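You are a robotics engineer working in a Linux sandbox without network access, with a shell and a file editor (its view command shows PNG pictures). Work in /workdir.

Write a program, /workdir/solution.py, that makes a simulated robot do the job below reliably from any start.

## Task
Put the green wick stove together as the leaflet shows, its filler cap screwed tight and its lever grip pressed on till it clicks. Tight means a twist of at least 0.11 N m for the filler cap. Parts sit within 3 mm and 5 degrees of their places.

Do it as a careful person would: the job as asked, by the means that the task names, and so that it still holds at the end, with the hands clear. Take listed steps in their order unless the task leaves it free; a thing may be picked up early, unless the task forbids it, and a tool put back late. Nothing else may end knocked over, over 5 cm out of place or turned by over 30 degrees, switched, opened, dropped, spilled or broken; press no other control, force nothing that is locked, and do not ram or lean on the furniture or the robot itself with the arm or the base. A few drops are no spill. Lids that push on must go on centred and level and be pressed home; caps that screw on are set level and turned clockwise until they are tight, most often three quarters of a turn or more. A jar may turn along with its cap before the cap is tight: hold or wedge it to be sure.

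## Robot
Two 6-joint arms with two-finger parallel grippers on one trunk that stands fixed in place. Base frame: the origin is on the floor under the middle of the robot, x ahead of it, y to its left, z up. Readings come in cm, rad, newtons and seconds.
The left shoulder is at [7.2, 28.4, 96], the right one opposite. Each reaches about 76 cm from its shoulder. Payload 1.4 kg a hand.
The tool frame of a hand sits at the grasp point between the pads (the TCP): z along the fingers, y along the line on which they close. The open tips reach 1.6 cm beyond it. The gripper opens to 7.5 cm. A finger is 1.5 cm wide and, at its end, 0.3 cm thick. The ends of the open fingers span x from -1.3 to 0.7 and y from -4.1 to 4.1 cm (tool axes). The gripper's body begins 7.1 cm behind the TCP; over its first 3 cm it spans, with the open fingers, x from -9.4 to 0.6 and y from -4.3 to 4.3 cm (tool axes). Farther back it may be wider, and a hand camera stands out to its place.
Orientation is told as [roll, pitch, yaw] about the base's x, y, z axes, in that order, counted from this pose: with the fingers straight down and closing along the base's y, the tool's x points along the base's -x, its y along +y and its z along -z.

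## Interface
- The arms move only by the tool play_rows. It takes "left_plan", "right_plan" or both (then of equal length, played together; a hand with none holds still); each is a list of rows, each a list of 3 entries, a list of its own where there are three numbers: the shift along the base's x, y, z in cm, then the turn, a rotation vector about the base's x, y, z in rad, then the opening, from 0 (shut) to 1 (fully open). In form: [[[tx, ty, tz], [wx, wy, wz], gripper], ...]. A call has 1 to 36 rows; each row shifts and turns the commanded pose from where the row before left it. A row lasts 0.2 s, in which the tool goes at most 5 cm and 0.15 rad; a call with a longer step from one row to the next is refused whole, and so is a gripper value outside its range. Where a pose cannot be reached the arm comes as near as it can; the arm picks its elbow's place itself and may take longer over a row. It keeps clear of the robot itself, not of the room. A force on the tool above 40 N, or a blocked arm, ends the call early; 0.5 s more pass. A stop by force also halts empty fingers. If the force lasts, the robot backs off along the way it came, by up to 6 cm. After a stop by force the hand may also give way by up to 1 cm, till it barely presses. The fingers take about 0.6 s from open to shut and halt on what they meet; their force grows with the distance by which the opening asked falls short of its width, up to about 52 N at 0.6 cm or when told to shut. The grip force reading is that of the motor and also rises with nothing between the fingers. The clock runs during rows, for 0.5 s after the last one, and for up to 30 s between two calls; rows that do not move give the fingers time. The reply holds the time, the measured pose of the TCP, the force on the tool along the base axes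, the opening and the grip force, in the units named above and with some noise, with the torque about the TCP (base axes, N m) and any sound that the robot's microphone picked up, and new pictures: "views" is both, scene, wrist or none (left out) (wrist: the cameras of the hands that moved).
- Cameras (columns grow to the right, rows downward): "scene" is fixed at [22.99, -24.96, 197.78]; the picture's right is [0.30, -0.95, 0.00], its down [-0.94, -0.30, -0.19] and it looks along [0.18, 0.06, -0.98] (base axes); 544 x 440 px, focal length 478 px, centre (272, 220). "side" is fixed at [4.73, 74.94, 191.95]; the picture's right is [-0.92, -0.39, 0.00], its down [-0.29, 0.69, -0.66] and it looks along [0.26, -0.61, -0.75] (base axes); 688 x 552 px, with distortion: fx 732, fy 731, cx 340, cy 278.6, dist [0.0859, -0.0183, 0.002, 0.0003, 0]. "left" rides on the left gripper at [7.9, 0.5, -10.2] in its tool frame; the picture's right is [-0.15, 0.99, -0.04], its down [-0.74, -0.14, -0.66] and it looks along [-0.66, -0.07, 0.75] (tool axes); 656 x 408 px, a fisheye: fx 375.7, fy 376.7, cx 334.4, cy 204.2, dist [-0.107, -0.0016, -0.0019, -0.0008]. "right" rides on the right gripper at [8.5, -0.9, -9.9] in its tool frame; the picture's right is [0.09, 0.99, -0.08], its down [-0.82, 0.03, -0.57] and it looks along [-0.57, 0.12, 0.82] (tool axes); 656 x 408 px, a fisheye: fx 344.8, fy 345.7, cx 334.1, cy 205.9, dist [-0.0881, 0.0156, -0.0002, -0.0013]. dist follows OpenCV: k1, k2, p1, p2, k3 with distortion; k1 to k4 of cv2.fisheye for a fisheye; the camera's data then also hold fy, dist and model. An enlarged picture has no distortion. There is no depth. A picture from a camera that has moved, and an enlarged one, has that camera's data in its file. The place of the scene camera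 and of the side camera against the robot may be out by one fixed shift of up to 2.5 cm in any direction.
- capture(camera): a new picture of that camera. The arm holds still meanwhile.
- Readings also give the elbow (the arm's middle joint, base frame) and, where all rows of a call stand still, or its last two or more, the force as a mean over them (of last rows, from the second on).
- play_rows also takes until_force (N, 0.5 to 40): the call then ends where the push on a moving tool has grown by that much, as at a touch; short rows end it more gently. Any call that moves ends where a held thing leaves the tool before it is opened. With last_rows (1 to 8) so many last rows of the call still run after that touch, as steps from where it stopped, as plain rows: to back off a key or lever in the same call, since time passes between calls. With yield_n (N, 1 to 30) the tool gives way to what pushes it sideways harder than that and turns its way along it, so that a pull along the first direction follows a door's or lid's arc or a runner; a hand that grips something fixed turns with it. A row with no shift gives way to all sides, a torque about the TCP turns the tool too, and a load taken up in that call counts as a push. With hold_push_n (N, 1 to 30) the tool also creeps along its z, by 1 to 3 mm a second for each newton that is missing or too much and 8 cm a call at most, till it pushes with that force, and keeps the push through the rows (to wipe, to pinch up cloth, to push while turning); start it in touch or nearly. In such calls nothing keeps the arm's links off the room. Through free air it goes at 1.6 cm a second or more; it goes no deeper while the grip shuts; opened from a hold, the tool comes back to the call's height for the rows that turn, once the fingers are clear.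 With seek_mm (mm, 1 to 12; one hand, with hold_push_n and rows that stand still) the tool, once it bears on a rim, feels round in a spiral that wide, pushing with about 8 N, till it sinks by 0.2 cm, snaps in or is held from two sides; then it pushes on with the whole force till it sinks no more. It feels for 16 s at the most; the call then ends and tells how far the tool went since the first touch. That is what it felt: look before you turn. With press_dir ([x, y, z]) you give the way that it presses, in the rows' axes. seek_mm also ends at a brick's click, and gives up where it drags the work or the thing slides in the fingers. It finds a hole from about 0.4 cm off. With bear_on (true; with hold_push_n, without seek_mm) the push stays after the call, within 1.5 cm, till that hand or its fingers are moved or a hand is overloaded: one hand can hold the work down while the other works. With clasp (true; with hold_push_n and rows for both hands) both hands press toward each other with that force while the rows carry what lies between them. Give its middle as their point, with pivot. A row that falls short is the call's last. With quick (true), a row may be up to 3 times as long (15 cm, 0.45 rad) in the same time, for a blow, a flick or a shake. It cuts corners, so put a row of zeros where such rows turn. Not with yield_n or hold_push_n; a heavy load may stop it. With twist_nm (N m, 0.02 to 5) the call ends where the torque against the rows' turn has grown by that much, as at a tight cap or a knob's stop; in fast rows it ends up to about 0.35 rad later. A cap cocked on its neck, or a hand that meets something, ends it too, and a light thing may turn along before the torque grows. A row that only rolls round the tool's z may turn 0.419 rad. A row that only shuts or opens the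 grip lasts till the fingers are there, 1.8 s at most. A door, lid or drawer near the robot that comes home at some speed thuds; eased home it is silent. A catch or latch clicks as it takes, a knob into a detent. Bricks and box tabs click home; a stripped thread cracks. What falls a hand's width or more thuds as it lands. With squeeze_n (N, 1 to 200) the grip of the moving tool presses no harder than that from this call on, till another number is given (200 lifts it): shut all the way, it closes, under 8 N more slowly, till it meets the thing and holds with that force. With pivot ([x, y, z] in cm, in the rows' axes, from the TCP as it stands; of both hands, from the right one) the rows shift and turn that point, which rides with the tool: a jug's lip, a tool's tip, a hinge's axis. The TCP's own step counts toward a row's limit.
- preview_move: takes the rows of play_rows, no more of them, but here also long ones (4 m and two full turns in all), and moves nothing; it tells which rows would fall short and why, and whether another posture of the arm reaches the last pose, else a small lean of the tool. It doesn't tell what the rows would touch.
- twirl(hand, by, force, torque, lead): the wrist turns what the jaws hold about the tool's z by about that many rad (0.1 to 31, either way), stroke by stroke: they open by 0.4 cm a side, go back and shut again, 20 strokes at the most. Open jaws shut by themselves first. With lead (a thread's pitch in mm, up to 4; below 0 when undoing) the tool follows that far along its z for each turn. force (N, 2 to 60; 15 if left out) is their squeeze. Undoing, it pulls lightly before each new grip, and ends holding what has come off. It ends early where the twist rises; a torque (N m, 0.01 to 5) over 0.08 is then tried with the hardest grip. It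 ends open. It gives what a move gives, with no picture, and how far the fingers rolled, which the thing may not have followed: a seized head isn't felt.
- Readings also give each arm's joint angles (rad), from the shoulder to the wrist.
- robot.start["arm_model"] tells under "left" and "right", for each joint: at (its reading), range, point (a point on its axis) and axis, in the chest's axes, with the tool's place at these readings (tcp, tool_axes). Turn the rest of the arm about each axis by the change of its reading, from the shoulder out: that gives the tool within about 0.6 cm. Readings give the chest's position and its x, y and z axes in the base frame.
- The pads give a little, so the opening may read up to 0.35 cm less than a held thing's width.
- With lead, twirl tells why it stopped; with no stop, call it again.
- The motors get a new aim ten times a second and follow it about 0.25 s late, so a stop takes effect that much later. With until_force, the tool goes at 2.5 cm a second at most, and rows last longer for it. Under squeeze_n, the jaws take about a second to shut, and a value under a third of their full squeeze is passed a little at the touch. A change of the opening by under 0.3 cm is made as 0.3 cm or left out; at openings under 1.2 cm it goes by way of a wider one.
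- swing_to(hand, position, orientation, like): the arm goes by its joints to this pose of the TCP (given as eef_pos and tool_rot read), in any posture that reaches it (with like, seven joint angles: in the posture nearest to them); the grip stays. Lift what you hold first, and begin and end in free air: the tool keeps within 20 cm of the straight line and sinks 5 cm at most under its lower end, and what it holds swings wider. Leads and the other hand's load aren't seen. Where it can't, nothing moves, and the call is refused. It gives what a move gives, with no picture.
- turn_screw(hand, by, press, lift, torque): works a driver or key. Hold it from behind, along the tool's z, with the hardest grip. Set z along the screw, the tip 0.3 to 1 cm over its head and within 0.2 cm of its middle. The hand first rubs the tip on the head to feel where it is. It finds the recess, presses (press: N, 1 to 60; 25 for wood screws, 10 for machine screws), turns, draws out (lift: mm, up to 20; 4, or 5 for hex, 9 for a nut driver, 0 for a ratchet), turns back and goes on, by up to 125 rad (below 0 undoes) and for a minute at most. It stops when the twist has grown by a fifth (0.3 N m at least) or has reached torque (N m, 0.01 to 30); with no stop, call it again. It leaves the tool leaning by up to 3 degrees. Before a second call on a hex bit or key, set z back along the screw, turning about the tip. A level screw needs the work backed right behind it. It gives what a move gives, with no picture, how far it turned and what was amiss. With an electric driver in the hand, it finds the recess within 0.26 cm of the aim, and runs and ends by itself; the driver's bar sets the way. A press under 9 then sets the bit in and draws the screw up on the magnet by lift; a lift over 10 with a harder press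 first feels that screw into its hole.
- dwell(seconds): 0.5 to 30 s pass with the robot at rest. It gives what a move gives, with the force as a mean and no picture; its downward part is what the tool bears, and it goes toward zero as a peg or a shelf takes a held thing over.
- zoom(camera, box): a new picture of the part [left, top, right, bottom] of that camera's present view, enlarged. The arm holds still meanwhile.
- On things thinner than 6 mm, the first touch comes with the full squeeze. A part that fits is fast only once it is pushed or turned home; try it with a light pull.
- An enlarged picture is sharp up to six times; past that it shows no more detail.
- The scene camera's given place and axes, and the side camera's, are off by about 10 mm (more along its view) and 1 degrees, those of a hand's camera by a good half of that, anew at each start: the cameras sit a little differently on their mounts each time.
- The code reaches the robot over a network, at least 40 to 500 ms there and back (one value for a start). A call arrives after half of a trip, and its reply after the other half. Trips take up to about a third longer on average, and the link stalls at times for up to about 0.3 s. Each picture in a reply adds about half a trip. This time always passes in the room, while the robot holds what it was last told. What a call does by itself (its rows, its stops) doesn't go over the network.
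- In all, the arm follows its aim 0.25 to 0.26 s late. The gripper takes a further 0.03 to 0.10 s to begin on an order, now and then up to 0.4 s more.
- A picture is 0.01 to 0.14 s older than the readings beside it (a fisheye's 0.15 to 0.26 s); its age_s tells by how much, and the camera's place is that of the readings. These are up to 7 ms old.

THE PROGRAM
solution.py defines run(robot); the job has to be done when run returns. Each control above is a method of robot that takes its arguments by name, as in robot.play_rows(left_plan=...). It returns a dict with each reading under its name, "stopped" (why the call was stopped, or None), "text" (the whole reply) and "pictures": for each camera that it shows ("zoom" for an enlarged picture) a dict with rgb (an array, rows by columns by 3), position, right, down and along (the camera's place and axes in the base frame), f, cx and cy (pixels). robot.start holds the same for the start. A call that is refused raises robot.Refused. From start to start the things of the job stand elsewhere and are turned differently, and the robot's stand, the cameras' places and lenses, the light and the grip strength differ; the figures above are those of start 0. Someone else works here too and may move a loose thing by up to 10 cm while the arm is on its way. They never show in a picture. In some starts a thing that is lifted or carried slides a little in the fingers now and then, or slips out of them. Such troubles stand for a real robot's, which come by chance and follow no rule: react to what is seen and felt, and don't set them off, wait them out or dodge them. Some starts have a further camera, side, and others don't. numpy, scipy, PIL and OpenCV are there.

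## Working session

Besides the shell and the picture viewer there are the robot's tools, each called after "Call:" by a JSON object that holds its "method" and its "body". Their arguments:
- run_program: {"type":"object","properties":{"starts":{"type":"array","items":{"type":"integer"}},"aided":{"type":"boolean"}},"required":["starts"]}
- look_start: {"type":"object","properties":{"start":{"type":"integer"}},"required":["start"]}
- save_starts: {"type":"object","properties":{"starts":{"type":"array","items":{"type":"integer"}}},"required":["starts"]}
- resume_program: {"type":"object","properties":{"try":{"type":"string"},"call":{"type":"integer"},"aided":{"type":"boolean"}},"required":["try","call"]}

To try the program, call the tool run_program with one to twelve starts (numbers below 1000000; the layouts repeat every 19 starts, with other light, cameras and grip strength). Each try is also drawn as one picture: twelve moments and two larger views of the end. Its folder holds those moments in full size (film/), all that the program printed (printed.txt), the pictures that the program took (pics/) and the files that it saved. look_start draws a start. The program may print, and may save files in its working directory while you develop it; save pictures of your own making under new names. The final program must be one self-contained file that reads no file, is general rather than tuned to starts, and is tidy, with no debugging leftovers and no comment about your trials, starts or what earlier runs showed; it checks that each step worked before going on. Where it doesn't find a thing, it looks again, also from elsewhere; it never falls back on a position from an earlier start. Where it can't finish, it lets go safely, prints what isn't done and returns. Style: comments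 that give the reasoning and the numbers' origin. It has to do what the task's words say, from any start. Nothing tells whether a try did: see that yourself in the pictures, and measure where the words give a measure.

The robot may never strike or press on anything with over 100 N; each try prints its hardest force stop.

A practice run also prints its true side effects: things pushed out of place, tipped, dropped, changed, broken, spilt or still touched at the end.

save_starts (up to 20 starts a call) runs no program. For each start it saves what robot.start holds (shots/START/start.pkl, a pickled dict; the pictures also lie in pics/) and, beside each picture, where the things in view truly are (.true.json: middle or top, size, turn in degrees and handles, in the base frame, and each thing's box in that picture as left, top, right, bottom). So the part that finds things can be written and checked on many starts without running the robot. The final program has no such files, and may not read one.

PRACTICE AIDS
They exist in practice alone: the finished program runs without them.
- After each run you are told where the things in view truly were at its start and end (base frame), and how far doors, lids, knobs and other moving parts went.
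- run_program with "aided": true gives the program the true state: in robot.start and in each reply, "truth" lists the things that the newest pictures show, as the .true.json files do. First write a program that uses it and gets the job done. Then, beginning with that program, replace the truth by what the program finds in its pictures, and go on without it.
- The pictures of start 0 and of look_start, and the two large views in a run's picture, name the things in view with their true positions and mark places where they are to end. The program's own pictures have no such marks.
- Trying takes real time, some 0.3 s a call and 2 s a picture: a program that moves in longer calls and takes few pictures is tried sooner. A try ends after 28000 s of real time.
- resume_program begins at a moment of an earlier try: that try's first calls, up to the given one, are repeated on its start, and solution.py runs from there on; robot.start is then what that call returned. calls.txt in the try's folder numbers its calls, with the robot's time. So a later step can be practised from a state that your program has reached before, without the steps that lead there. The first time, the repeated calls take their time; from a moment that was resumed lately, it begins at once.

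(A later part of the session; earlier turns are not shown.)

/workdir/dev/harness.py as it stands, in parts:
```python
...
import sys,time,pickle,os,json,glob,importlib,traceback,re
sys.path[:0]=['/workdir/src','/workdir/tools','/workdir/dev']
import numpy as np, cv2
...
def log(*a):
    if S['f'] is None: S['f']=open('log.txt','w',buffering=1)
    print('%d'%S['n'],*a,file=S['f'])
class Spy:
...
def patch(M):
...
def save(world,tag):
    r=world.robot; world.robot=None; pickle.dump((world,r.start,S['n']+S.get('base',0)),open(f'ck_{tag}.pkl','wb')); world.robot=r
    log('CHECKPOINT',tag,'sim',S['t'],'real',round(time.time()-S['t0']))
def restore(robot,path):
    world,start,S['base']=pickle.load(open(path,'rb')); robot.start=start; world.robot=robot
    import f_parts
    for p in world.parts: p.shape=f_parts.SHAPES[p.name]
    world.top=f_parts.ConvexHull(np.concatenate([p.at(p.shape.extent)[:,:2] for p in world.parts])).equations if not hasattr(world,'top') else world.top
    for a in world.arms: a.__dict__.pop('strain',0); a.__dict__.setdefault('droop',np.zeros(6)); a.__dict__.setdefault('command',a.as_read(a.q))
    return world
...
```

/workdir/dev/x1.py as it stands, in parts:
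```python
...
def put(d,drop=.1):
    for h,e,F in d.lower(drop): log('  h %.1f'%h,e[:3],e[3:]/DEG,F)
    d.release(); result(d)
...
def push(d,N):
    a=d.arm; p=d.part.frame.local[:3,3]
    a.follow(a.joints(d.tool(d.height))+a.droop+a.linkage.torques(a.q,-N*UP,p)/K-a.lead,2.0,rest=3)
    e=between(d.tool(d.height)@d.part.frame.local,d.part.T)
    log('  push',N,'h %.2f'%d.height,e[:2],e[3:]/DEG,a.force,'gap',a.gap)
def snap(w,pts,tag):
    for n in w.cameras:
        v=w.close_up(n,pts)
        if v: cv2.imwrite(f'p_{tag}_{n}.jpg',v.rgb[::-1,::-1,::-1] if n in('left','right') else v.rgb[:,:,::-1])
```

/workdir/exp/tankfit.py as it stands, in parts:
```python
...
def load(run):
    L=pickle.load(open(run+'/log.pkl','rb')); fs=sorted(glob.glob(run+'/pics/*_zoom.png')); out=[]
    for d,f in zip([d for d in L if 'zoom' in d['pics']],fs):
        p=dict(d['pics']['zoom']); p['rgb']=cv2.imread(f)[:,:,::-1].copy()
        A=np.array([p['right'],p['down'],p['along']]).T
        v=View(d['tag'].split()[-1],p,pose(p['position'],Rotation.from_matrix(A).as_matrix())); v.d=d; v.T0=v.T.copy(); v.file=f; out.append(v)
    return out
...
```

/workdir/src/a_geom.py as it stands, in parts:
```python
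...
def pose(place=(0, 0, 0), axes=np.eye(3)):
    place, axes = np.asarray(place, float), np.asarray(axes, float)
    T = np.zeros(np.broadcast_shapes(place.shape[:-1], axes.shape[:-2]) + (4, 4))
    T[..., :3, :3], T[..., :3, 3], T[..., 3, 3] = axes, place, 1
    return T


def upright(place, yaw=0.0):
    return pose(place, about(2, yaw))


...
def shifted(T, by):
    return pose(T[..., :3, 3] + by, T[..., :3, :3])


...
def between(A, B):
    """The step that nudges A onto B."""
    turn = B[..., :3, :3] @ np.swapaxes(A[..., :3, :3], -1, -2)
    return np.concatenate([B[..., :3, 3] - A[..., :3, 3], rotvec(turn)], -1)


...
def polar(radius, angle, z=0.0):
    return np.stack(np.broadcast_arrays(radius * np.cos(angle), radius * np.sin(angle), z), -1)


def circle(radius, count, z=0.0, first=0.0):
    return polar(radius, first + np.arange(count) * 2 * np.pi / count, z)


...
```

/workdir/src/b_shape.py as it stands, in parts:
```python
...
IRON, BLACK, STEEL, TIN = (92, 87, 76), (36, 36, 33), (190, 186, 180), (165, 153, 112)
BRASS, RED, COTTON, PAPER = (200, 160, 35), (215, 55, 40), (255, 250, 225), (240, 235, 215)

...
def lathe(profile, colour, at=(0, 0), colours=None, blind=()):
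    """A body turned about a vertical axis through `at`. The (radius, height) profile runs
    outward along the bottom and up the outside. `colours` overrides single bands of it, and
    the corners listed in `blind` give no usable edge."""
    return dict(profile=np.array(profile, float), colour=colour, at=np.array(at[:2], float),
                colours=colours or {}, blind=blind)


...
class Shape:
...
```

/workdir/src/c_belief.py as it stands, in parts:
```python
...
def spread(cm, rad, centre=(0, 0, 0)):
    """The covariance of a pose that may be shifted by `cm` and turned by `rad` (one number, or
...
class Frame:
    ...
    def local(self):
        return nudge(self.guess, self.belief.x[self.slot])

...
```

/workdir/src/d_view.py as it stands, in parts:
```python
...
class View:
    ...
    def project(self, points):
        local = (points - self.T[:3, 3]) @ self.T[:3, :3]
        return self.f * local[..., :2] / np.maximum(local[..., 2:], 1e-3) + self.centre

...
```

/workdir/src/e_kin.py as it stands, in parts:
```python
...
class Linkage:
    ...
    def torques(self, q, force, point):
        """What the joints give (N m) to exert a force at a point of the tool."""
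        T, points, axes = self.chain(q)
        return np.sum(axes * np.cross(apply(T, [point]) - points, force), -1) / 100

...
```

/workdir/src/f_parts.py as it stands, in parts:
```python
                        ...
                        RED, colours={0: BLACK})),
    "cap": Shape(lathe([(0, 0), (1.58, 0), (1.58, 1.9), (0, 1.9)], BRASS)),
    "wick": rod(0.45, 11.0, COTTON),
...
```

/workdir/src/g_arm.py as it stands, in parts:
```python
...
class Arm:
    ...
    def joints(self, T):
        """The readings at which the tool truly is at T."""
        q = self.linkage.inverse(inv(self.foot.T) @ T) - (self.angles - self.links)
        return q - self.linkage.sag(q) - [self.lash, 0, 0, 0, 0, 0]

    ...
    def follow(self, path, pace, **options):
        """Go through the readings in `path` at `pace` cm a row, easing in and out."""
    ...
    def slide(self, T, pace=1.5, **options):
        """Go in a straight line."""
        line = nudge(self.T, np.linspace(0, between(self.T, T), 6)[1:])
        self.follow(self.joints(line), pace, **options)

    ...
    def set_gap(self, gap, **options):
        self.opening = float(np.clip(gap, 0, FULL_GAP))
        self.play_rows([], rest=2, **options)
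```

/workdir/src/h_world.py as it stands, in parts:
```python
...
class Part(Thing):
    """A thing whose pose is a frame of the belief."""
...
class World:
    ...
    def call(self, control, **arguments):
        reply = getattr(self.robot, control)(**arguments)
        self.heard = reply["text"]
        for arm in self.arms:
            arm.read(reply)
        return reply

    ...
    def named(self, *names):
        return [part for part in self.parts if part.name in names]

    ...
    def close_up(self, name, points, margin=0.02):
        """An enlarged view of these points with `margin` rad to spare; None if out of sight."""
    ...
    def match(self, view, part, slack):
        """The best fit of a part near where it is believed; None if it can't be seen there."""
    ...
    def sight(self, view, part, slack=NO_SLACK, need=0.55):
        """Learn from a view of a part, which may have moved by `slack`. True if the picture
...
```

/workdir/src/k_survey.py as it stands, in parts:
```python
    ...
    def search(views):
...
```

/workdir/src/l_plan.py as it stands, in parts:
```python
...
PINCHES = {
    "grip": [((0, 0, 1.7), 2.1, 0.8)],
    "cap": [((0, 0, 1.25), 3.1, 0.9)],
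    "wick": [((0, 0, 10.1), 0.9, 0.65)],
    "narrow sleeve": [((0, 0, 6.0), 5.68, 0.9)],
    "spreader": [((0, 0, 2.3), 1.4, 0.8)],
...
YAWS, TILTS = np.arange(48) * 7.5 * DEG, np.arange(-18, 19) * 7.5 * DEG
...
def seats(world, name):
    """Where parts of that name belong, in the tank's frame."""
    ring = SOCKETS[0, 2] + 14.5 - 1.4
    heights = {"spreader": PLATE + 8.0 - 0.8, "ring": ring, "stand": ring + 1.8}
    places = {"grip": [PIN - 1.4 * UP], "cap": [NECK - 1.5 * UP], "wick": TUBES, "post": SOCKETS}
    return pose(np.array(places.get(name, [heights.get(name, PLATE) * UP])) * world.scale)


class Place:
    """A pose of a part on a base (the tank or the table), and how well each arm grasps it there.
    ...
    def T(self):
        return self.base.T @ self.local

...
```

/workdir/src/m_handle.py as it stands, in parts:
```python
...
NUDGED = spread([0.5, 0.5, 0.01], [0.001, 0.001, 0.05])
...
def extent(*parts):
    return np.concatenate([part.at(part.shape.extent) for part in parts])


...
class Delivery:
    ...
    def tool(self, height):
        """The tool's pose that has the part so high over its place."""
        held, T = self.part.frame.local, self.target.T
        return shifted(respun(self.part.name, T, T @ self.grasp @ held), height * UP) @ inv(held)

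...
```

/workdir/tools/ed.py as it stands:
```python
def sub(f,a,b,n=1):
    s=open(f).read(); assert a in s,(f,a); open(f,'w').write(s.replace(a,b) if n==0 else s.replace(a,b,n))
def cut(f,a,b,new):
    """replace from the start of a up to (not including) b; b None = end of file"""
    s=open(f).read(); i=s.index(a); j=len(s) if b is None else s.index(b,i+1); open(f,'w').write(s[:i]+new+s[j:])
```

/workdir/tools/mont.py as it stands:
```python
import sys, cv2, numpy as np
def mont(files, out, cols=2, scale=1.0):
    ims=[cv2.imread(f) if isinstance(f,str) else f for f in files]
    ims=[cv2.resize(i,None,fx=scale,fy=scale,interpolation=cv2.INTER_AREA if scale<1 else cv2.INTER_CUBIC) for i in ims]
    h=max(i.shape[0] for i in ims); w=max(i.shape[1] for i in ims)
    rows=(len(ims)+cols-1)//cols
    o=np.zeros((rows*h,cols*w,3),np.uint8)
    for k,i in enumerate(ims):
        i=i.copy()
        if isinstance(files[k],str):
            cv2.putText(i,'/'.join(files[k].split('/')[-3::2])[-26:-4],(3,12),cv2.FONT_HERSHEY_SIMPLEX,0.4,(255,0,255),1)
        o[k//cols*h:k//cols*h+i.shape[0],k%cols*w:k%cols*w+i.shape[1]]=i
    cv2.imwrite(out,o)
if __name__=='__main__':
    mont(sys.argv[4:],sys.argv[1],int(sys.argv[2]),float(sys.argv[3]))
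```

```bash
cd /workdir/runs && python ../tools/mont.py /tmp/m.jpg 4 0.5 023_start41/p_a_left.jpg 023_start41/p_s0_left.jpg 023_start41/p_s2_left.jpg 023_start41/p_s4_left.jpg 023_start41/p_s6_left.jpg 024_start41/p_s2_left.jpg 024_start41/p_s4_left.jpg 024_start41/p_z_left.jpg 023_start41/p_s0_right.jpg 023_start41/p_s4_right.jpg 024_start41/p_s2_right.jpg 024_start41/p_s4_right.jpg
```

```text
(no output)
```

View /tmp/m.jpg

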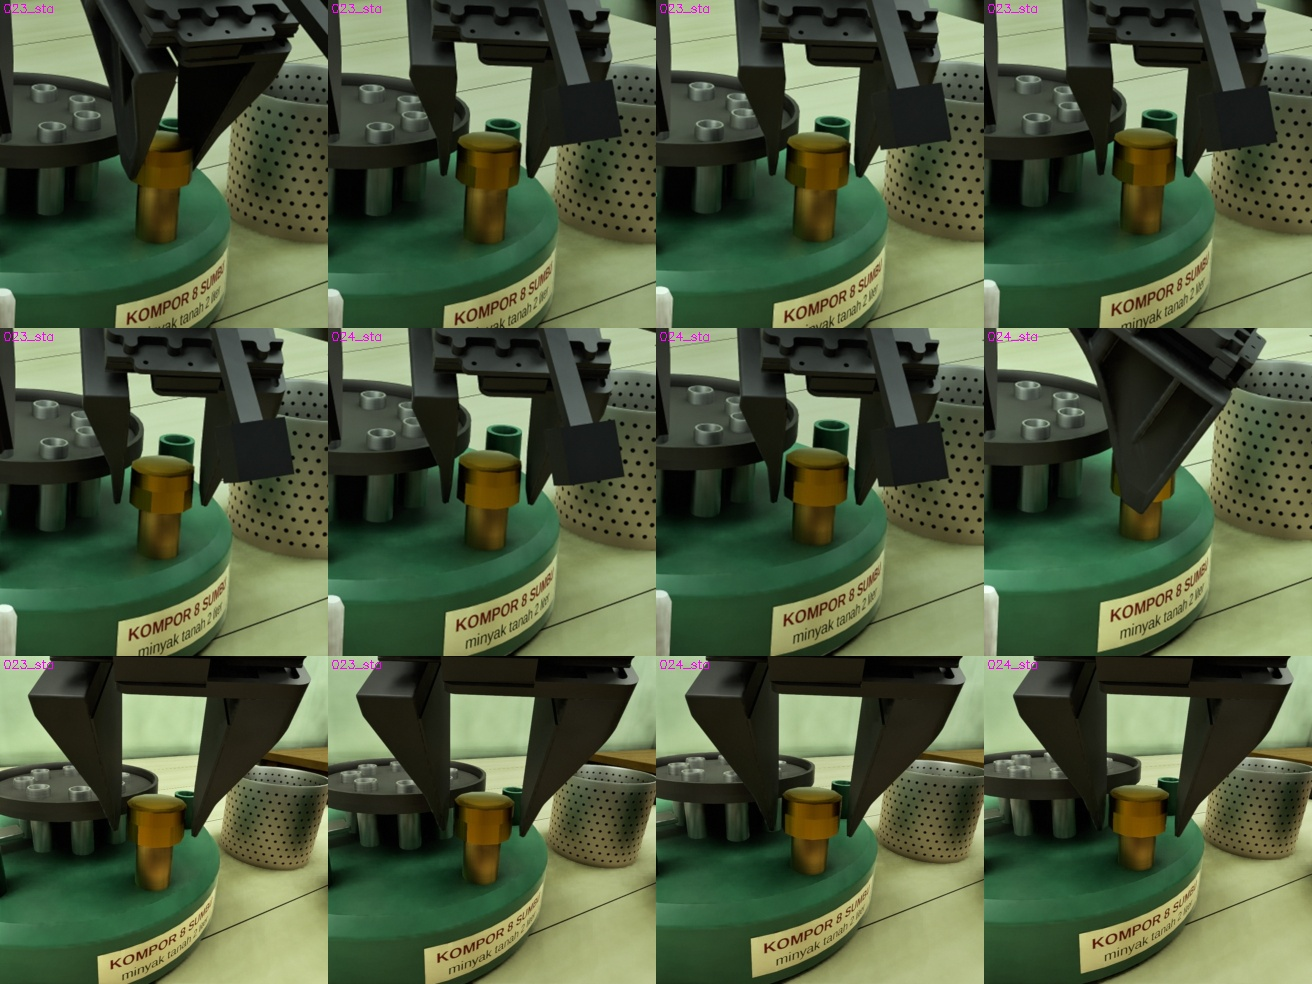

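```bash
cd /workdir
cat > solution.py <<'E'
import sys; sys.path.insert(0,'/workdir/dev')
from x1 import *
def run(robot):
    patch(M); w=restore(Spy(robot),'/workdir/runs/024_start41/ck_end.pkl'); tank=w.named('tank')[0]
    try:
        d=w.d; a=d.arm; cap=d.part; p=cap.frame.local[:3,3]; tot=1035; T0=tank.T
        for i in range(6): w.call('dwell',seconds=.5); log('dwell',a.moment,a.force)
        for i in range(3): w.call('dwell',seconds=3); log('dwell3',a.moment,a.force)
        for k in range(13):
                tot+=5; d.grasp=upright((0,0,0),-5*DEG)@d.grasp
                a.follow(a.joints(d.tool(d.height))+a.droop+a.linkage.torques(a.q,-4*UP,p)/K-a.lead,3.0,rest=3)
                e=between(d.tool(d.height)@cap.frame.local,cap.T); tau=K*(a.lead-a.droop)
                w.sight(w.close_up('scene',extent(tank)),tank,NUDGED); m=between(T0,tank.T)
                log('turn',tot,'h %.2f'%d.height,'e %.2f'%(e[5]/DEG),'tau6 %.2f'%tau[5],'M',a.moment[2],'gap',a.gap,'tank',m[:2],'%.2f'%(m[5]/DEG))
        push(d,0); a.set_gap(4.0); a.held=None; cap.frame.put(tank.frame,shifted(d.target.T,.4*UP),spread([.05,.05,.3],.01))
        a.slide(shifted(a.T,3*UP)); snap(w,extent(cap),'z'); pickle.dump([w.close_up(n,extent(cap)) for n in w.cameras],open('views.pkl','wb'))
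    except Exception: log(traceback.format_exc())
    save(w,'end')
E
```

```text
(no output)
```

Call:
{"method": "resume_program", "body": {"try": "024_start41", "call": 461}}

```text
start 41: the program ran to its end; ended at 765 s after 46 calls; force stops 0; side effects: the hand isn't clear of stove cap; picture: runs/025_start41/film.png
truly, at the start (base frame, cm): stove tank middle [45.9, -13.9, 79.2], turned -76.0 degrees; stove wick middle [24.4, 9.4, 80.2], turned 113.0 degrees; stove wick middle [24.9, 6.0, 80.2], turned 34.0 degrees; stove wick middle [29.2, 3.0, 80.2], turned 54.0 degrees; stove wick middle [25.8, -0.9, 80.2], turned 153.0 degrees; stove wick middle [28.3, 9.9, 80.2], turned 54.0 degrees; stove wick middle [35.1, -53.7, 80.2], turned -69.0 degrees; stove wick middle [34.2, -58.0, 80.2], turned 108.0 degrees; stove wick middle [28.7, 6.5, 80.2], turned 121.0 degrees; narrow burner sleeve middle [31.1, 28.9, 78.1], turned 67.0 degrees; wide burner sleeve middle [44.7, -36.3, 78.6], turned -91.0 degrees; heat shield middle [31.2, -39.4, 79.1], turned -167.0 degrees; flame spreader middle [24.1, -29.7, 75.7], turned 147.0 degrees; stove post middle [29.7, -0.4, 81.8], turned -94.0 degrees; stove post middle [25.4, 2.5, 81.8], turned -96.0 degrees; stove post middle [36.0, -49.5, 81.8], turned 152.0 degrees
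truly, at the end (base frame, cm): stove tank middle [45.9, -13.8, 79.2], turned -76.0 degrees; stove wick middle [24.4, 9.4, 80.2], turned 113.0 degrees; stove wick middle [24.9, 6.0, 80.2], turned 34.0 degrees; stove wick middle [29.2, 3.0, 80.2], turned 54.0 degrees; stove wick middle [25.8, -0.9, 80.2], turned 153.0 degrees; stove wick middle [28.3, 9.9, 80.2], turned 54.0 degrees; stove wick middle [35.1, -53.7, 80.2], turned -69.0 degrees; stove wick middle [34.2, -58.0, 80.2], turned 108.0 degrees; stove wick middle [28.7, 6.5, 80.2], turned 121.0 degrees; narrow burner sleeve middle [31.1, 28.9, 78.1], turned 67.0 degrees; wide burner sleeve middle [44.7, -36.3, 78.6], turned -91.0 degrees; heat shield middle [31.2, -39.4, 79.1], turned -167.0 degrees; flame spreader middle [24.1, -29.7, 75.7], turned 147.0 degrees; stove post middle [29.7, -0.4, 81.8], turned -94.0 degrees; stove post middle [25.4, 2.5, 81.8], turned -96.0 degrees; stove post middle [36.0, -49.5, 81.8], turned 152.0 degrees
```

```bash
cd /workdir/runs/025_start41 && cut -c1-150 log.txt | grep -v see | head -120
```

```text
1 dwell [-0.04 -0.02  0.16] [ 1.  -0.8  3.7]
2 dwell [ 0.   -0.03  0.11] [0.7 0.4 4.2]
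3 dwell [ 0.01 -0.01  0.14] [0.8 0.6 3.6]
4 dwell [0.   0.   0.08] [ 0.3 -0.4  5. ]
5 dwell [-0.01  0.01  0.04] [0.9 0.  2.8]
6 dwell [-0.03 -0.06  0.09] [0.8 0.1 2. ]
7 dwell3 [-0.01 -0.07  0.09] [ 1.1 -0.9  2.7]
8 dwell3 [-0.04 -0.04  0.07] [ 1.2 -0.3  3.1]
9 dwell3 [ 0.   -0.04  0.07] [ 0.2 -0.6  2.1]
11 turn 1040 h -0.23 e 2.70 tau6 0.48 M 0.58 gap 3.03 tank [-0.  0.] 0.00
13 turn 1045 h -0.24 e 3.60 tau6 0.64 M 0.57 gap 3.06 tank [-0.  0.] -0.00
15 turn 1050 h -0.24 e 3.18 tau6 0.55 M 0.5 gap 3.07 tank [-0.  0.] -0.00
17 turn 1055 h -0.24 e 2.44 tau6 0.42 M 0.39 gap 3.07 tank [-0.    0.01] -0.00
19 turn 1060 h -0.26 e 1.66 tau6 0.30 M 0.25 gap 3.04 tank [-0.01  0.01] -0.01
21 turn 1065 h -0.26 e 1.17 tau6 0.20 M 0.13 gap 3.02 tank [-0.01  0.01] -0.01
23 turn 1070 h -0.27 e 2.68 tau6 0.46 M 0.42 gap 3.0 tank [-0.01  0.01] -0.01
25 turn 1075 h -0.26 e 3.84 tau6 0.67 M 0.64 gap 3.02 tank [-0.01  0.01] -0.01
27 turn 1080 h -0.24 e 3.80 tau6 0.67 M 0.68 gap 3.05 tank [-0.01  0.  ] -0.03
29 turn 1085 h -0.24 e 2.79 tau6 0.48 M 0.43 gap 3.08 tank [-0.02 -0.  ] -0.04
31 turn 1090 h -0.25 e 1.96 tau6 0.35 M 0.29 gap 3.07 tank [-0.02 -0.  ] -0.06
33 turn 1095 h -0.25 e 1.47 tau6 0.26 M 0.19 gap 3.04 tank [-0.02 -0.01] -0.07
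35 turn 1100 h -0.23 e 1.52 tau6 0.24 M 0.22 gap 3.01 tank [-0.02 -0.01] -0.08
36   push 0 h -0.19 [-0.07  0.04] [-0.65 -0.51  1.32] [ 2.  -1.5 -4.2] gap 3.01
46 CHECKPOINT end sim 761.9 real 250
```

```bash
cd /workdir
cat > dev/t_prof.py <<'E'
from harness import *
from l_plan import *
from mont import mont
class R: pass
def show(w,part,views,out,crop=None):
    ims=[]
    for rep in range(2):
      for v in views:
        if v: w.sight(v,part,need=.3)
    for v in views:
        if not v: continue
        f=w.match(v,part,NO_SLACK)
        if f and f.count:
            print(v.name,'%.2f'%f.support,f.count,f.step); px=v.project(part.at(part.shape.extent)); c=px.mean(0); h=np.ptp(px,axis=0).max()*.7; k=440/(2*h)
            A=np.c_[np.eye(2)*k,220-k*c]; im=cv2.warpAffine(np.ascontiguousarray(v.rgb[:,:,::-1]),A,(440,440),flags=cv2.INTER_CUBIC)
            o=f.outline
            for p,ok in zip(v.project(o.thing.at(o.own))*k+A[:,2],o.search(2.)[1]>.33): cv2.circle(im,tuple(np.round(p*8).astype(int)),8,(255,255,0) if ok else (255,0,255),-1,cv2.LINE_AA,3)
            ims.append(im[::-1,::-1] if v.name in('left','right') else im)
    mont(ims,out,3); print(part.frame.local[:3,3]/part.scale)
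if __name__=='__main__':
    w=restore(R(),'runs/025_start41/ck_end.pkl'); show(w,w.named('cap')[0],pickle.load(open('runs/025_start41/views.pkl','rb')),'/tmp/m.jpg')
E
python - <<'E'
import sys; sys.path.insert(0,'tools')
from ed import *
sub('src/f_parts.py','Shape(lathe([(0, 0), (1.58, 0), (1.58, 1.9), (0, 1.9)], BRASS))','Shape(lathe([(0, 0), (1.6, 0), (1.6, 1.7), (0.9, 1.95), (0, 2.0)], BRASS, blind=(3,)))')
E
python dev/t_prof.py
```

```text
left 0.58 112 [-0.   -0.   -0.   -0.   -0.    0.    0.    0.02  0.02]
right 0.78 97 [-0.01  0.    0.01 -0.   -0.    0.    0.    0.03  0.01]
side 0.93 72 [ 0.    0.    0.    0.    0.   -0.    0.    0.01  0.01]
[0.04 9.61 8.03]
```

View /tmp/m.jpg

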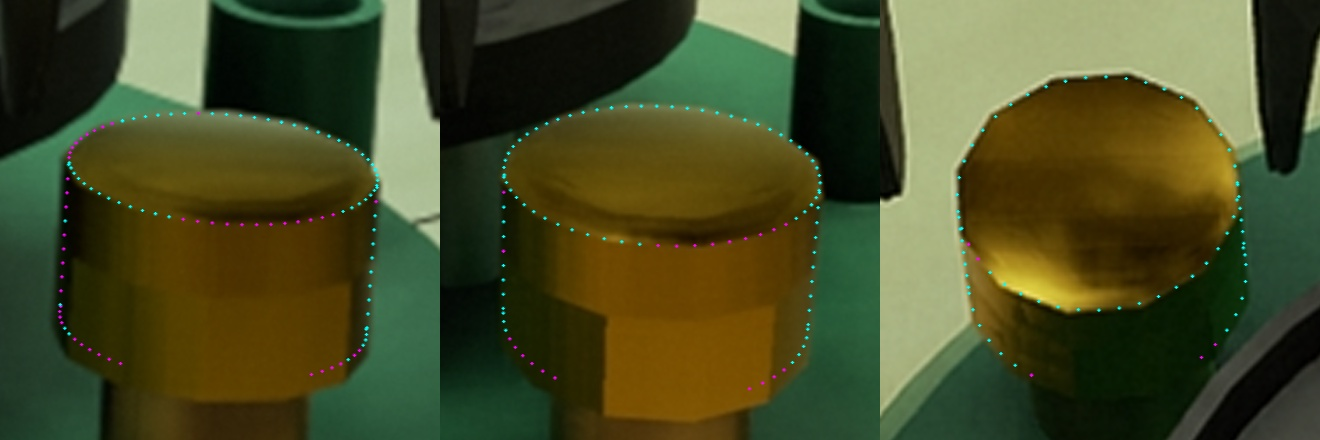

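```bash
cd /workdir && python - <<'E'
import sys; sys.path.insert(0,'tools')
from ed import *
sub('src/f_parts.py','Shape(lathe([(0, 0), (1.6, 0), (1.6, 1.7), (0.9, 1.95), (0, 2.0)], BRASS, blind=(3,)))','Shape(lathe([(0, 0), (1.61, 0), (1.61, 1.97), (0, 1.97)], BRASS))')
sub('src/b_shape.py','(200, 160, 35)','(165, 122, 15)')
E
python dev/t_prof.py; cat dev/fake.py dev/t_hunt.py; ls runs/021_start43/pics | tail -30; cat runs/021_start43/pics/$(ls runs/021_start43/pics | grep json | tail -1)
```

```text
left 0.87 116 [ 0.   -0.    0.   -0.   -0.    0.   -0.   -0.02  0.  ]
right 0.89 99 [ 0.    0.    0.   -0.   -0.    0.    0.    0.    0.01]
side 0.97 73 [-0.    0.    0.    0.    0.   -0.   -0.   -0.01  0.  ]
[0.04 9.62 7.77]
import sys,glob,pickle,json,time; sys.path[:0]=['/workdir/src','/workdir/tools']
from i_hunt import *
from mont import mont
np.set_printoptions(precision=2,suppress=True,linewidth=200)
def draw(v,ols,scale=1):
    im=cv2.resize(v.rgb[:,:,::-1].copy(),None,fx=scale,fy=scale,interpolation=cv2.INTER_CUBIC)
    for o in ols:
        if not len(o): continue
        px=v.project(o.thing.at(o.own)); ok=o.search(2.)[1]>.33
        for p,k in zip(px,ok): cv2.circle(im,tuple(np.round(((p+.5)*scale-.5)*8).astype(int)),8,(255,255,0) if k else (255,0,255),-1,cv2.LINE_AA,3)
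    return im
def stitch(V):
    f=np.median([v.f for v in V]); lo=np.min([-(v.centre+.5)/v.f for v in V],0); hi=np.max([(v.size-v.centre-.5)/v.f for v in V],0)
    size=np.round((hi-lo)*f).astype(int); rgb=np.zeros((size[1],size[0],3),np.uint8); c=-lo*f
    for v in V:
        k=f/v.f; cv2.warpAffine(v.rgb,np.c_[np.eye(2)*k,c-.5-k*v.centre],tuple(size),rgb,borderMode=cv2.BORDER_TRANSPARENT)
    return View(V[0].name,dict(rgb=rgb,f=f,cx=c[0],cy=c[1]),V[0].T)
class Fake:
    def __init__(s,run):
        L=pickle.load(open(run+'/log.pkl','rb')); s.start=dict(L[0]); s.last=L[-1]; s.truth=L[0]['truth']
        s.start['pictures']={c:dict(p,rgb=cv2.imread(f'{run}/pics/000_{c}.png')[:,:,::-1]) for c,p in L[0]['pics'].items()}
        s.V=[View(d['tag'].split()[-1],dict(d['pics']['zoom'],rgb=cv2.imread(f)[:,:,::-1].copy()),camera_pose(d['pics']['zoom'])) for d,f in zip([d for d in L if 'zoom' in d['pics']],sorted(glob.glob(run+'/pics/*_zoom.png')))]
from fake import *
import collections
R=collections.defaultdict(list); O=collections.defaultdict(list); ims=[]
for s in sys.argv[2:]:
    r=Fake(f'runs/008_start{s}'); w=World(r); [a.read(r.last) for a in w.arms]; v=stitch(r.V[:9] if sys.argv[1]=='scene' else r.V[9:]); ols=[]
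    for name in ['tank','ring','stand','shield','leaflet','wide sleeve','narrow sleeve','long rack','short rack','spreader','cap','grip']:
        t0=time.time(); p=w.add(name,w.table,np.eye(4),ON_TABLE)
        if name in RACK_HOLES: p.shape=with_rods(name)
        F=Hunt(w,v,p,WORK_AREA+([35,0] if name=='leaflet' else 0)).finds([lying(name) if name=='grip' else np.eye(4)]); m,T=F[0]
        alt=[x[0] for x in F if norm(x[1][:3,3]-T[:3,3])>1.5]
        p.frame.put(w.table,T,ON_TABLE); w.sight(v,p); R[name].append('%.2f/%.2f(%d)'%(m,(alt+[0])[0],time.time()-t0))
    ims.append(draw(v,[Outline(v,p,w.scenery(p)) for p in w.parts])); print(s,round(w.scale,3),r.truth[0]['size'][1]/24)
for k in R: print(k[:9].ljust(9),*R[k])
mont(ims,'tmp/a.png',3,.4)
206_zoom.json
206_zoom.png
207_zoom.json
207_zoom.png
208_zoom.json
208_zoom.png
219_zoom.json
219_zoom.png
220_zoom.json
220_zoom.png
221_zoom.json
221_zoom.png
223_zoom.json
223_zoom.png
224_zoom.json
224_zoom.png
225_zoom.json
225_zoom.png
239_zoom.json
239_zoom.png
240_zoom.json
240_zoom.png
241_zoom.json
241_zoom.png
244_zoom.json
244_zoom.png
245_zoom.json
245_zoom.png
246_zoom.json
246_zoom.png
{"position": [32.45, 11.4, 195.63], "right": [-0.0473, -0.9989, 0.0], "down": [-0.9879, 0.0468, -0.1477], "along": [0.1476, -0.007, -0.989], "f": 2212.9, "cx": 772.9, "cy": 293.6, "age_s": 0.03}
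```

View /tmp/m.jpg

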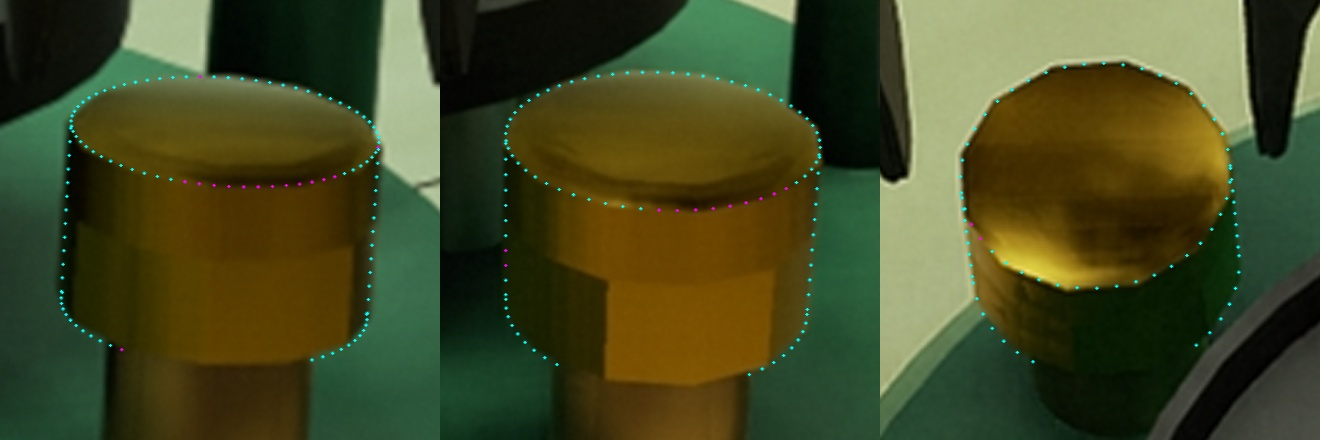

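```bash
cd /workdir && cat > dev/t_post.py <<'E'
from harness import *
from l_plan import *
for s in range(19):
    class R: start=pickle.load(open(f'shots/{s}/start.pkl','rb'))
    tr=json.load(open(f'shots/{s}/pics/000_scene.true.json'))['things']; w=World(R); t=tr[0]; yaw=(t['yaw']+180)*DEG
    w.table.guess=pose([0,0,t['foot_top_z'][0]]); tank=w.add('tank',w.table,upright(np.r_[t['centre'][:2],w.level]-polar(1.55,yaw),yaw),ON_TABLE)
    w.add('shield',tank.frame,tank.T@seats(w,'shield')[0],NO_SLACK)
    p=Part(w,'post',w.table,np.eye(4),ON_TABLE); S=max(seats(w,'post'),key=lambda S:(tank.T@S)[0,3]); out=[]
    for z,drop in((12.9,0),(13.7,0),(13.7,1),(13.7,2)):
        PINCHES['post']=[((0,0,z),1.18,.5)]
        P=Place(w,p,tank.frame,shifted(S,drop*UP),2-drop); i=np.unravel_index(P.each.argmax(),P.each.shape); out.append('%.2f %s t%d'%(P.each.max(),'lr'[i[0]],TILTS[i[2]]/DEG))
    w.parts.pop(); P=Place(w,p,tank.frame,S,2)
    print(s,tank.T[:2,3].round(),P.T[:2,3].round(),out,'min tilt',[TILTS[(e.max((0,2))>0)].min(initial=9)/DEG//1 for e in P.each])
E
python dev/t_post.py | sed 's/np.float64//g'
```

```text
0 [ 51. -13.] [ 60. -12.] ['1.01 r t37', '1.02 r t45', '1.02 r t45', '1.02 r t45'] min tilt [(59.0), (-83.0)]
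1 [ 42. -13.] [ 51. -13.] ['1.05 r t29', '1.05 r t29', '1.05 r t29', '1.05 r t29'] min tilt [(45.0), (-83.0)]
2 [ 45. -19.] [ 53. -17.] ['1.05 r t29', '1.05 r t29', '1.05 r t29', '1.05 r t29'] min tilt [(59.0), (-83.0)]
3 [ 46. -15.] [ 55. -13.] ['1.04 r t29', '1.04 r t29', '1.04 r t29', '1.04 r t29'] min tilt [(52.0), (-83.0)]
4 [60. -8.] [69. -7.] ['0.55 l t90', '0.68 r t59', '0.98 r t67', '0.98 r t67'] min tilt [(75.0), (59.0)]
5 [54. 10.] [63. 11.] ['0.97 l t45', '1.01 l t52', '1.01 l t52', '1.01 l t52'] min tilt [(45.0), (67.0)]
6 [61. -9.] [70. -8.] ['0.00 l t-135', '0.61 r t67', '0.95 r t75', '0.96 r t82'] min tilt [(75.0), (59.0)]
7 [ 51. -21.] [ 60. -23.] ['1.03 r t37', '1.03 r t37', '1.03 r t37', '1.03 r t37'] min tilt [(82.0), (-83.0)]
8 [ 45. -27.] [ 54. -28.] ['1.05 r t29', '1.05 r t29', '1.05 r t29', '1.05 r t29'] min tilt [(82.0), (-83.0)]
9 [60. -9.] [ 69. -10.] ['0.82 r t97', '0.96 r t59', '0.99 r t59', '0.99 r t59'] min tilt [(75.0), (52.0)]
10 [ 42. -12.] [ 51. -14.] ['1.05 r t29', '1.05 r t29', '1.05 r t29', '1.05 r t29'] min tilt [(45.0), (-83.0)]
11 [ 52. -11.] [ 61. -10.] ['0.99 r t37', '1.01 r t45', '1.02 r t45', '1.02 r t45'] min tilt [(59.0), (-83.0)]
12 [ 47. -16.] [ 56. -19.] ['1.05 r t29', '1.05 r t29', '1.05 r t29', '1.05 r t29'] min tilt [(67.0), (-83.0)]
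13 [41. -6.] [50. -6.] ['1.05 r t29', '1.05 r t29', '1.05 r t29', '1.05 r t29'] min tilt [(-83.0), (-83.0)]
14 [ 48. -27.] [ 56. -30.] ['1.05 r t29', '1.05 r t29', '1.05 r t29', '1.05 r t29'] min tilt [(515.0), (-83.0)]
15 [ 43. -23.] [ 52. -22.] ['1.05 r t29', '1.05 r t29', '1.05 r t29', '1.05 r t29'] min tilt [(67.0), (-83.0)]
16 [47. 12.] [56. 12.] ['1.03 l t37', '1.03 l t37', '1.03 l t37', '1.03 l t37'] min tilt [(-83.0), (52.0)]
17 [ 50. -13.] [ 57. -19.] ['1.05 r t29', '1.04 r t29', '1.04 r t29', '1.04 r t29'] min tilt [(67.0), (-83.0)]
18 [ 46. -25.] [ 55. -26.] ['1.05 r t29', '1.05 r t29', '1.05 r t29', '1.05 r t29'] min tilt [(75.0), (-83.0)]
```

```bash
cd /workdir && cut -c1-170 runs/017_start41/log.txt | grep -v "see" | head -50; ls runs/017_start41/film; python tools/mont.py /tmp/m.jpg 4 0.45 $(ls runs/017_start41/s*.jpg | tail -8)
```

```text
6  settle right 0.158 calls 2 F [-0.3  0.4 -0.3]
13  settle right 0.028 calls 6 F [0.4 1.2 0.5]
20  settle right 0.090 calls 4 F [ 1.   1.2 -4.6]
22 H up t 233 real 30 out [-1.94  1.9   0.66] rack [ 0.1  -0.05  1.48] [ 0.17  0.1  -2.42] F [ 1.   1.2 -4.6]
25 H dwell t 264 real 64 out [-1.94  1.87  0.83] rack [ 0.02 -0.05  1.3 ] [ 0.09  0.35 -2.3 ] F [ 0.7  1.2 -3.9]
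28 H dwell t 296 real 97 out [-1.92  1.86  0.96] rack [ 0.01 -0.08  1.16] [-0.01  0.35 -2.26] F [ 0.4  0.6 -3.9]
31 H dwell t 328 real 130 out [-1.9   1.85  1.11] rack [ 0.01 -0.1   1.02] [-0.1   0.37 -2.22] F [ 0.4  0.9 -4.9]
32  settle right 0.075 calls 1 F [-0.9 -0.1 -4.8]
34 H up t 330 real 134 out [-1.91  1.86  1.13] rack [-0.03 -0.17  1.79] [-0.45  0.54 -2.17] F [-0.9 -0.1 -4.8]
37 H twist t 338 real 147 out [-1.86  1.8   1.03] rack [-0.24  0.13  2.13] [ 0.54  0.44 -2.33] F [-0.7 -0.1 -3.7]
40 H twist t 346 real 158 out [-1.84  1.81  1.12] rack [-0.31  0.01  1.88] [ 0.02  0.53 -2.08] F [ 0.8 -1.4 -4.7]
43 H qtwist t 355 real 172 out [-1.88  1.87  1.34] rack [ 0.07 -0.04  1.68] [-0.62  0.46 -2.11] F [ 0.8  1.  -3.8]
46 H qtwist t 363 real 186 out [-1.87  1.85  1.35] rack [0.14 0.12 1.79] [-0.35  0.48 -2.11] F [-0.4 -0.3 -4.6]
49 H bob t 372 real 198 out [-1.85  1.83  1.31] rack [-0.09 -0.07  2.09] [ 0.04  0.24 -2.01] F [ 0.6 -0.1 -3.5]
52 H bob t 380 real 210 out [-1.84  1.83  1.37] rack [-0.16  0.25  2.01] [-0.06  0.28 -2.06] F [-0.3  0.7 -2.6]
00_196s.png
01_211s.png
02_211s.png
03_222s.png
04_264s.png
05_296s.png
06_296s.png
07_328s.png
08_346s.png
09_371s.png
10_371s.png
11_381s.png
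```

View /tmp/m.jpg

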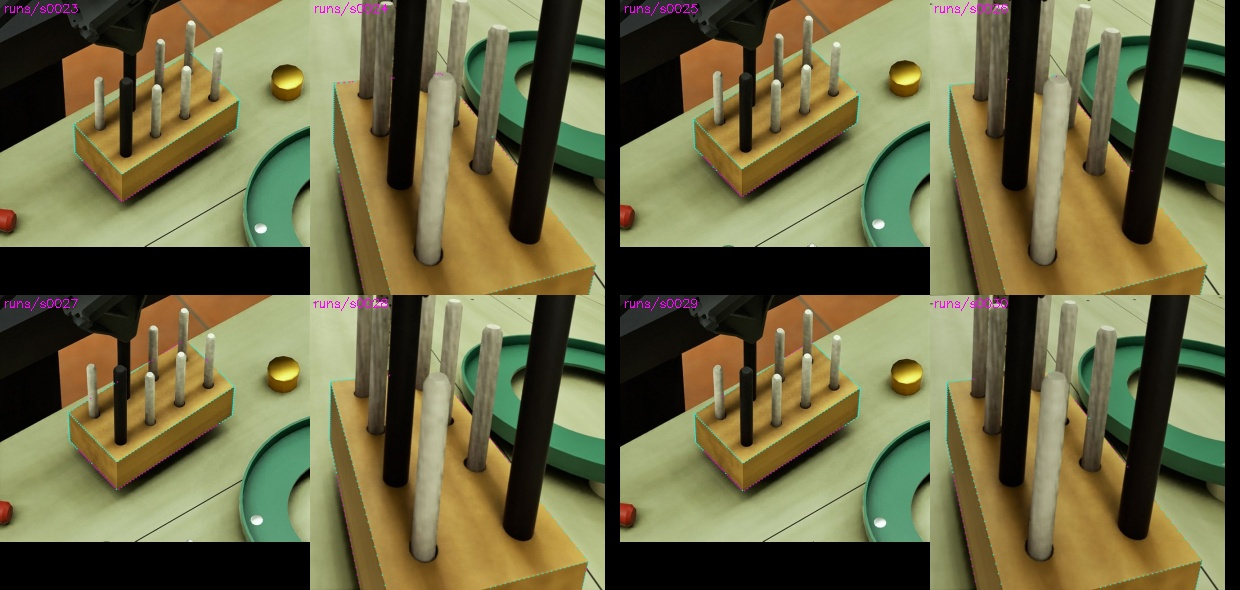

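```bash
cd /workdir && cat runs/*/log.txt runs/*/printed.txt 2>/dev/null | grep -i "TEXT\|reach\|REFUSED" | cut -c1-420 | sed 's/^[0-9]* //' | sort | uniq -c | sort -rn | head -12; python - <<'E'
import pickle,glob
seen=set()
import re
for f in glob.glob('runs/*/log.pkl'):
    for d in pickle.load(open(f,'rb')):
        for l in d.get('text','').split('\n'):
            if l.strip() and not re.match(r'(time_s|left_|right_|chest |left joints|right joints|stops so far)',l):
                k=re.sub(r'[-0-9.]+','#',l)[:60]
                if k not in seen: seen.add(k); print(l[:400])
E
```

```text
      6 TEXT play_rows None stops so far: 1
      2 TEXT play_rows None right joints allow a turn about the tool's z of: [4.014, -0.349]
      2 TEXT play_rows None left joints allow a turn about the tool's z of: [0.873, -3.491]
      1 {'stopped': None, 'text': 'time_s: 0.0\nleft_eef_pos: [27.4, -2.0, 98.52]\nleft_tool_rot: [-0.005, -0.011, -0.001]\nleft_ft_force: [-0.3, -0.1, 0.6]\nleft_moment: [0.0, 0.01, 0.0]\nleft_finger_gap: 7.5\nleft_gripper_force: 0.1\nleft_joint angles: [0.895, 0.559, 0.0, 1.086, 1.487, 1.576, 0.892]\nleft_elbow: [16.01, 17.52, 118.39]\nright_eef_pos: [17.37, -53.61, 98.37]\nright_tool_rot: [-0.005, 0.0, 0.002]\nright_ft_fo
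      1 {'stopped': None, 'text': '5.18 times; it has an f, cx and cy of its own', '5.18 times; it has an f, cx and cy of its own': '', 'truth': [{'name': 'stove tank', 'centre': [50.5, -11.5, 79.2], 'size': [25.6, 22.6, 9.6], 'yaw': -81.0, 'tilt': 0, 'foot_top_z': [74.4, 84.0]}, {'name': 'stove wick', 'centre': [28.0, 4.2, 80.1], 'size': [0.8, 0.8, 10.3], 'yaw': 105.0, 'tilt': 0, 'foot_top_z': [75.0, 85.3]}, {'name': 'stove
      1 right hand would fall short: row 1 (row 1: the arm can't take that pose from this posture; short by 15.2 cm and 0.0 rad; no clear posture reaches the last pose from here)
      1 ['Refused', '__class__', '__copy__', '__deepcopy__', '__delattr__', '__dict__', '__dir__', '__doc__', '__eq__', '__firstlineno__', '__format__', '__ge__', '__getattr__', '__getattribute__', '__getstate__', '__gt__', '__hash__', '__init__', '__init_subclass__', '__le__', '__lt__', '__module__', '__ne__', '__new__', '__reduce__', '__reduce_ex__', '__repr__', '__setattr__', '__sizeof__', '__static_attributes__', '__str_
      1 TEXT play_rows stopped in row 6 (left hand): the force on the tool passed its limit at 40 N (the readings are from after the stop); the commanded pose is now the measured one stopped in row 6 (left hand): the force on the tool passed its limit at 40 N (the readings are from after the stop); the commanded pose is now the measured one
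      1 TEXT play_rows stopped in row 3 (right hand): the arm was blocked; the commanded pose is now the measured one stops so far: 1 | stopped in row 3 (right hand): the arm was blocked; the commanded pose is now the measured one
      1 TEXT play_rows stopped in row 1 (right hand): the force on the tool passed its limit at 168 N (the readings are from after the stop); the commanded pose is now the measured one stops so far: 2, the hardest at 168 N | stopped in row 1 (right hand): the force on the tool passed its limit at 168 N (the readings are from after the stop); the commanded pose is now the measured one
      1 TEXT play_rows None stops so far: 2, the hardest at 168 N
      1 TEXT play_rows None right joints allow a turn about the tool's z of: [4.014, -0.175]
right hand out of reach, approached as far as the arm can: row 9 (row 9: joint 4 at its end (1 is at the shoulder); short by 0.4 cm and 0.035 rad)
```

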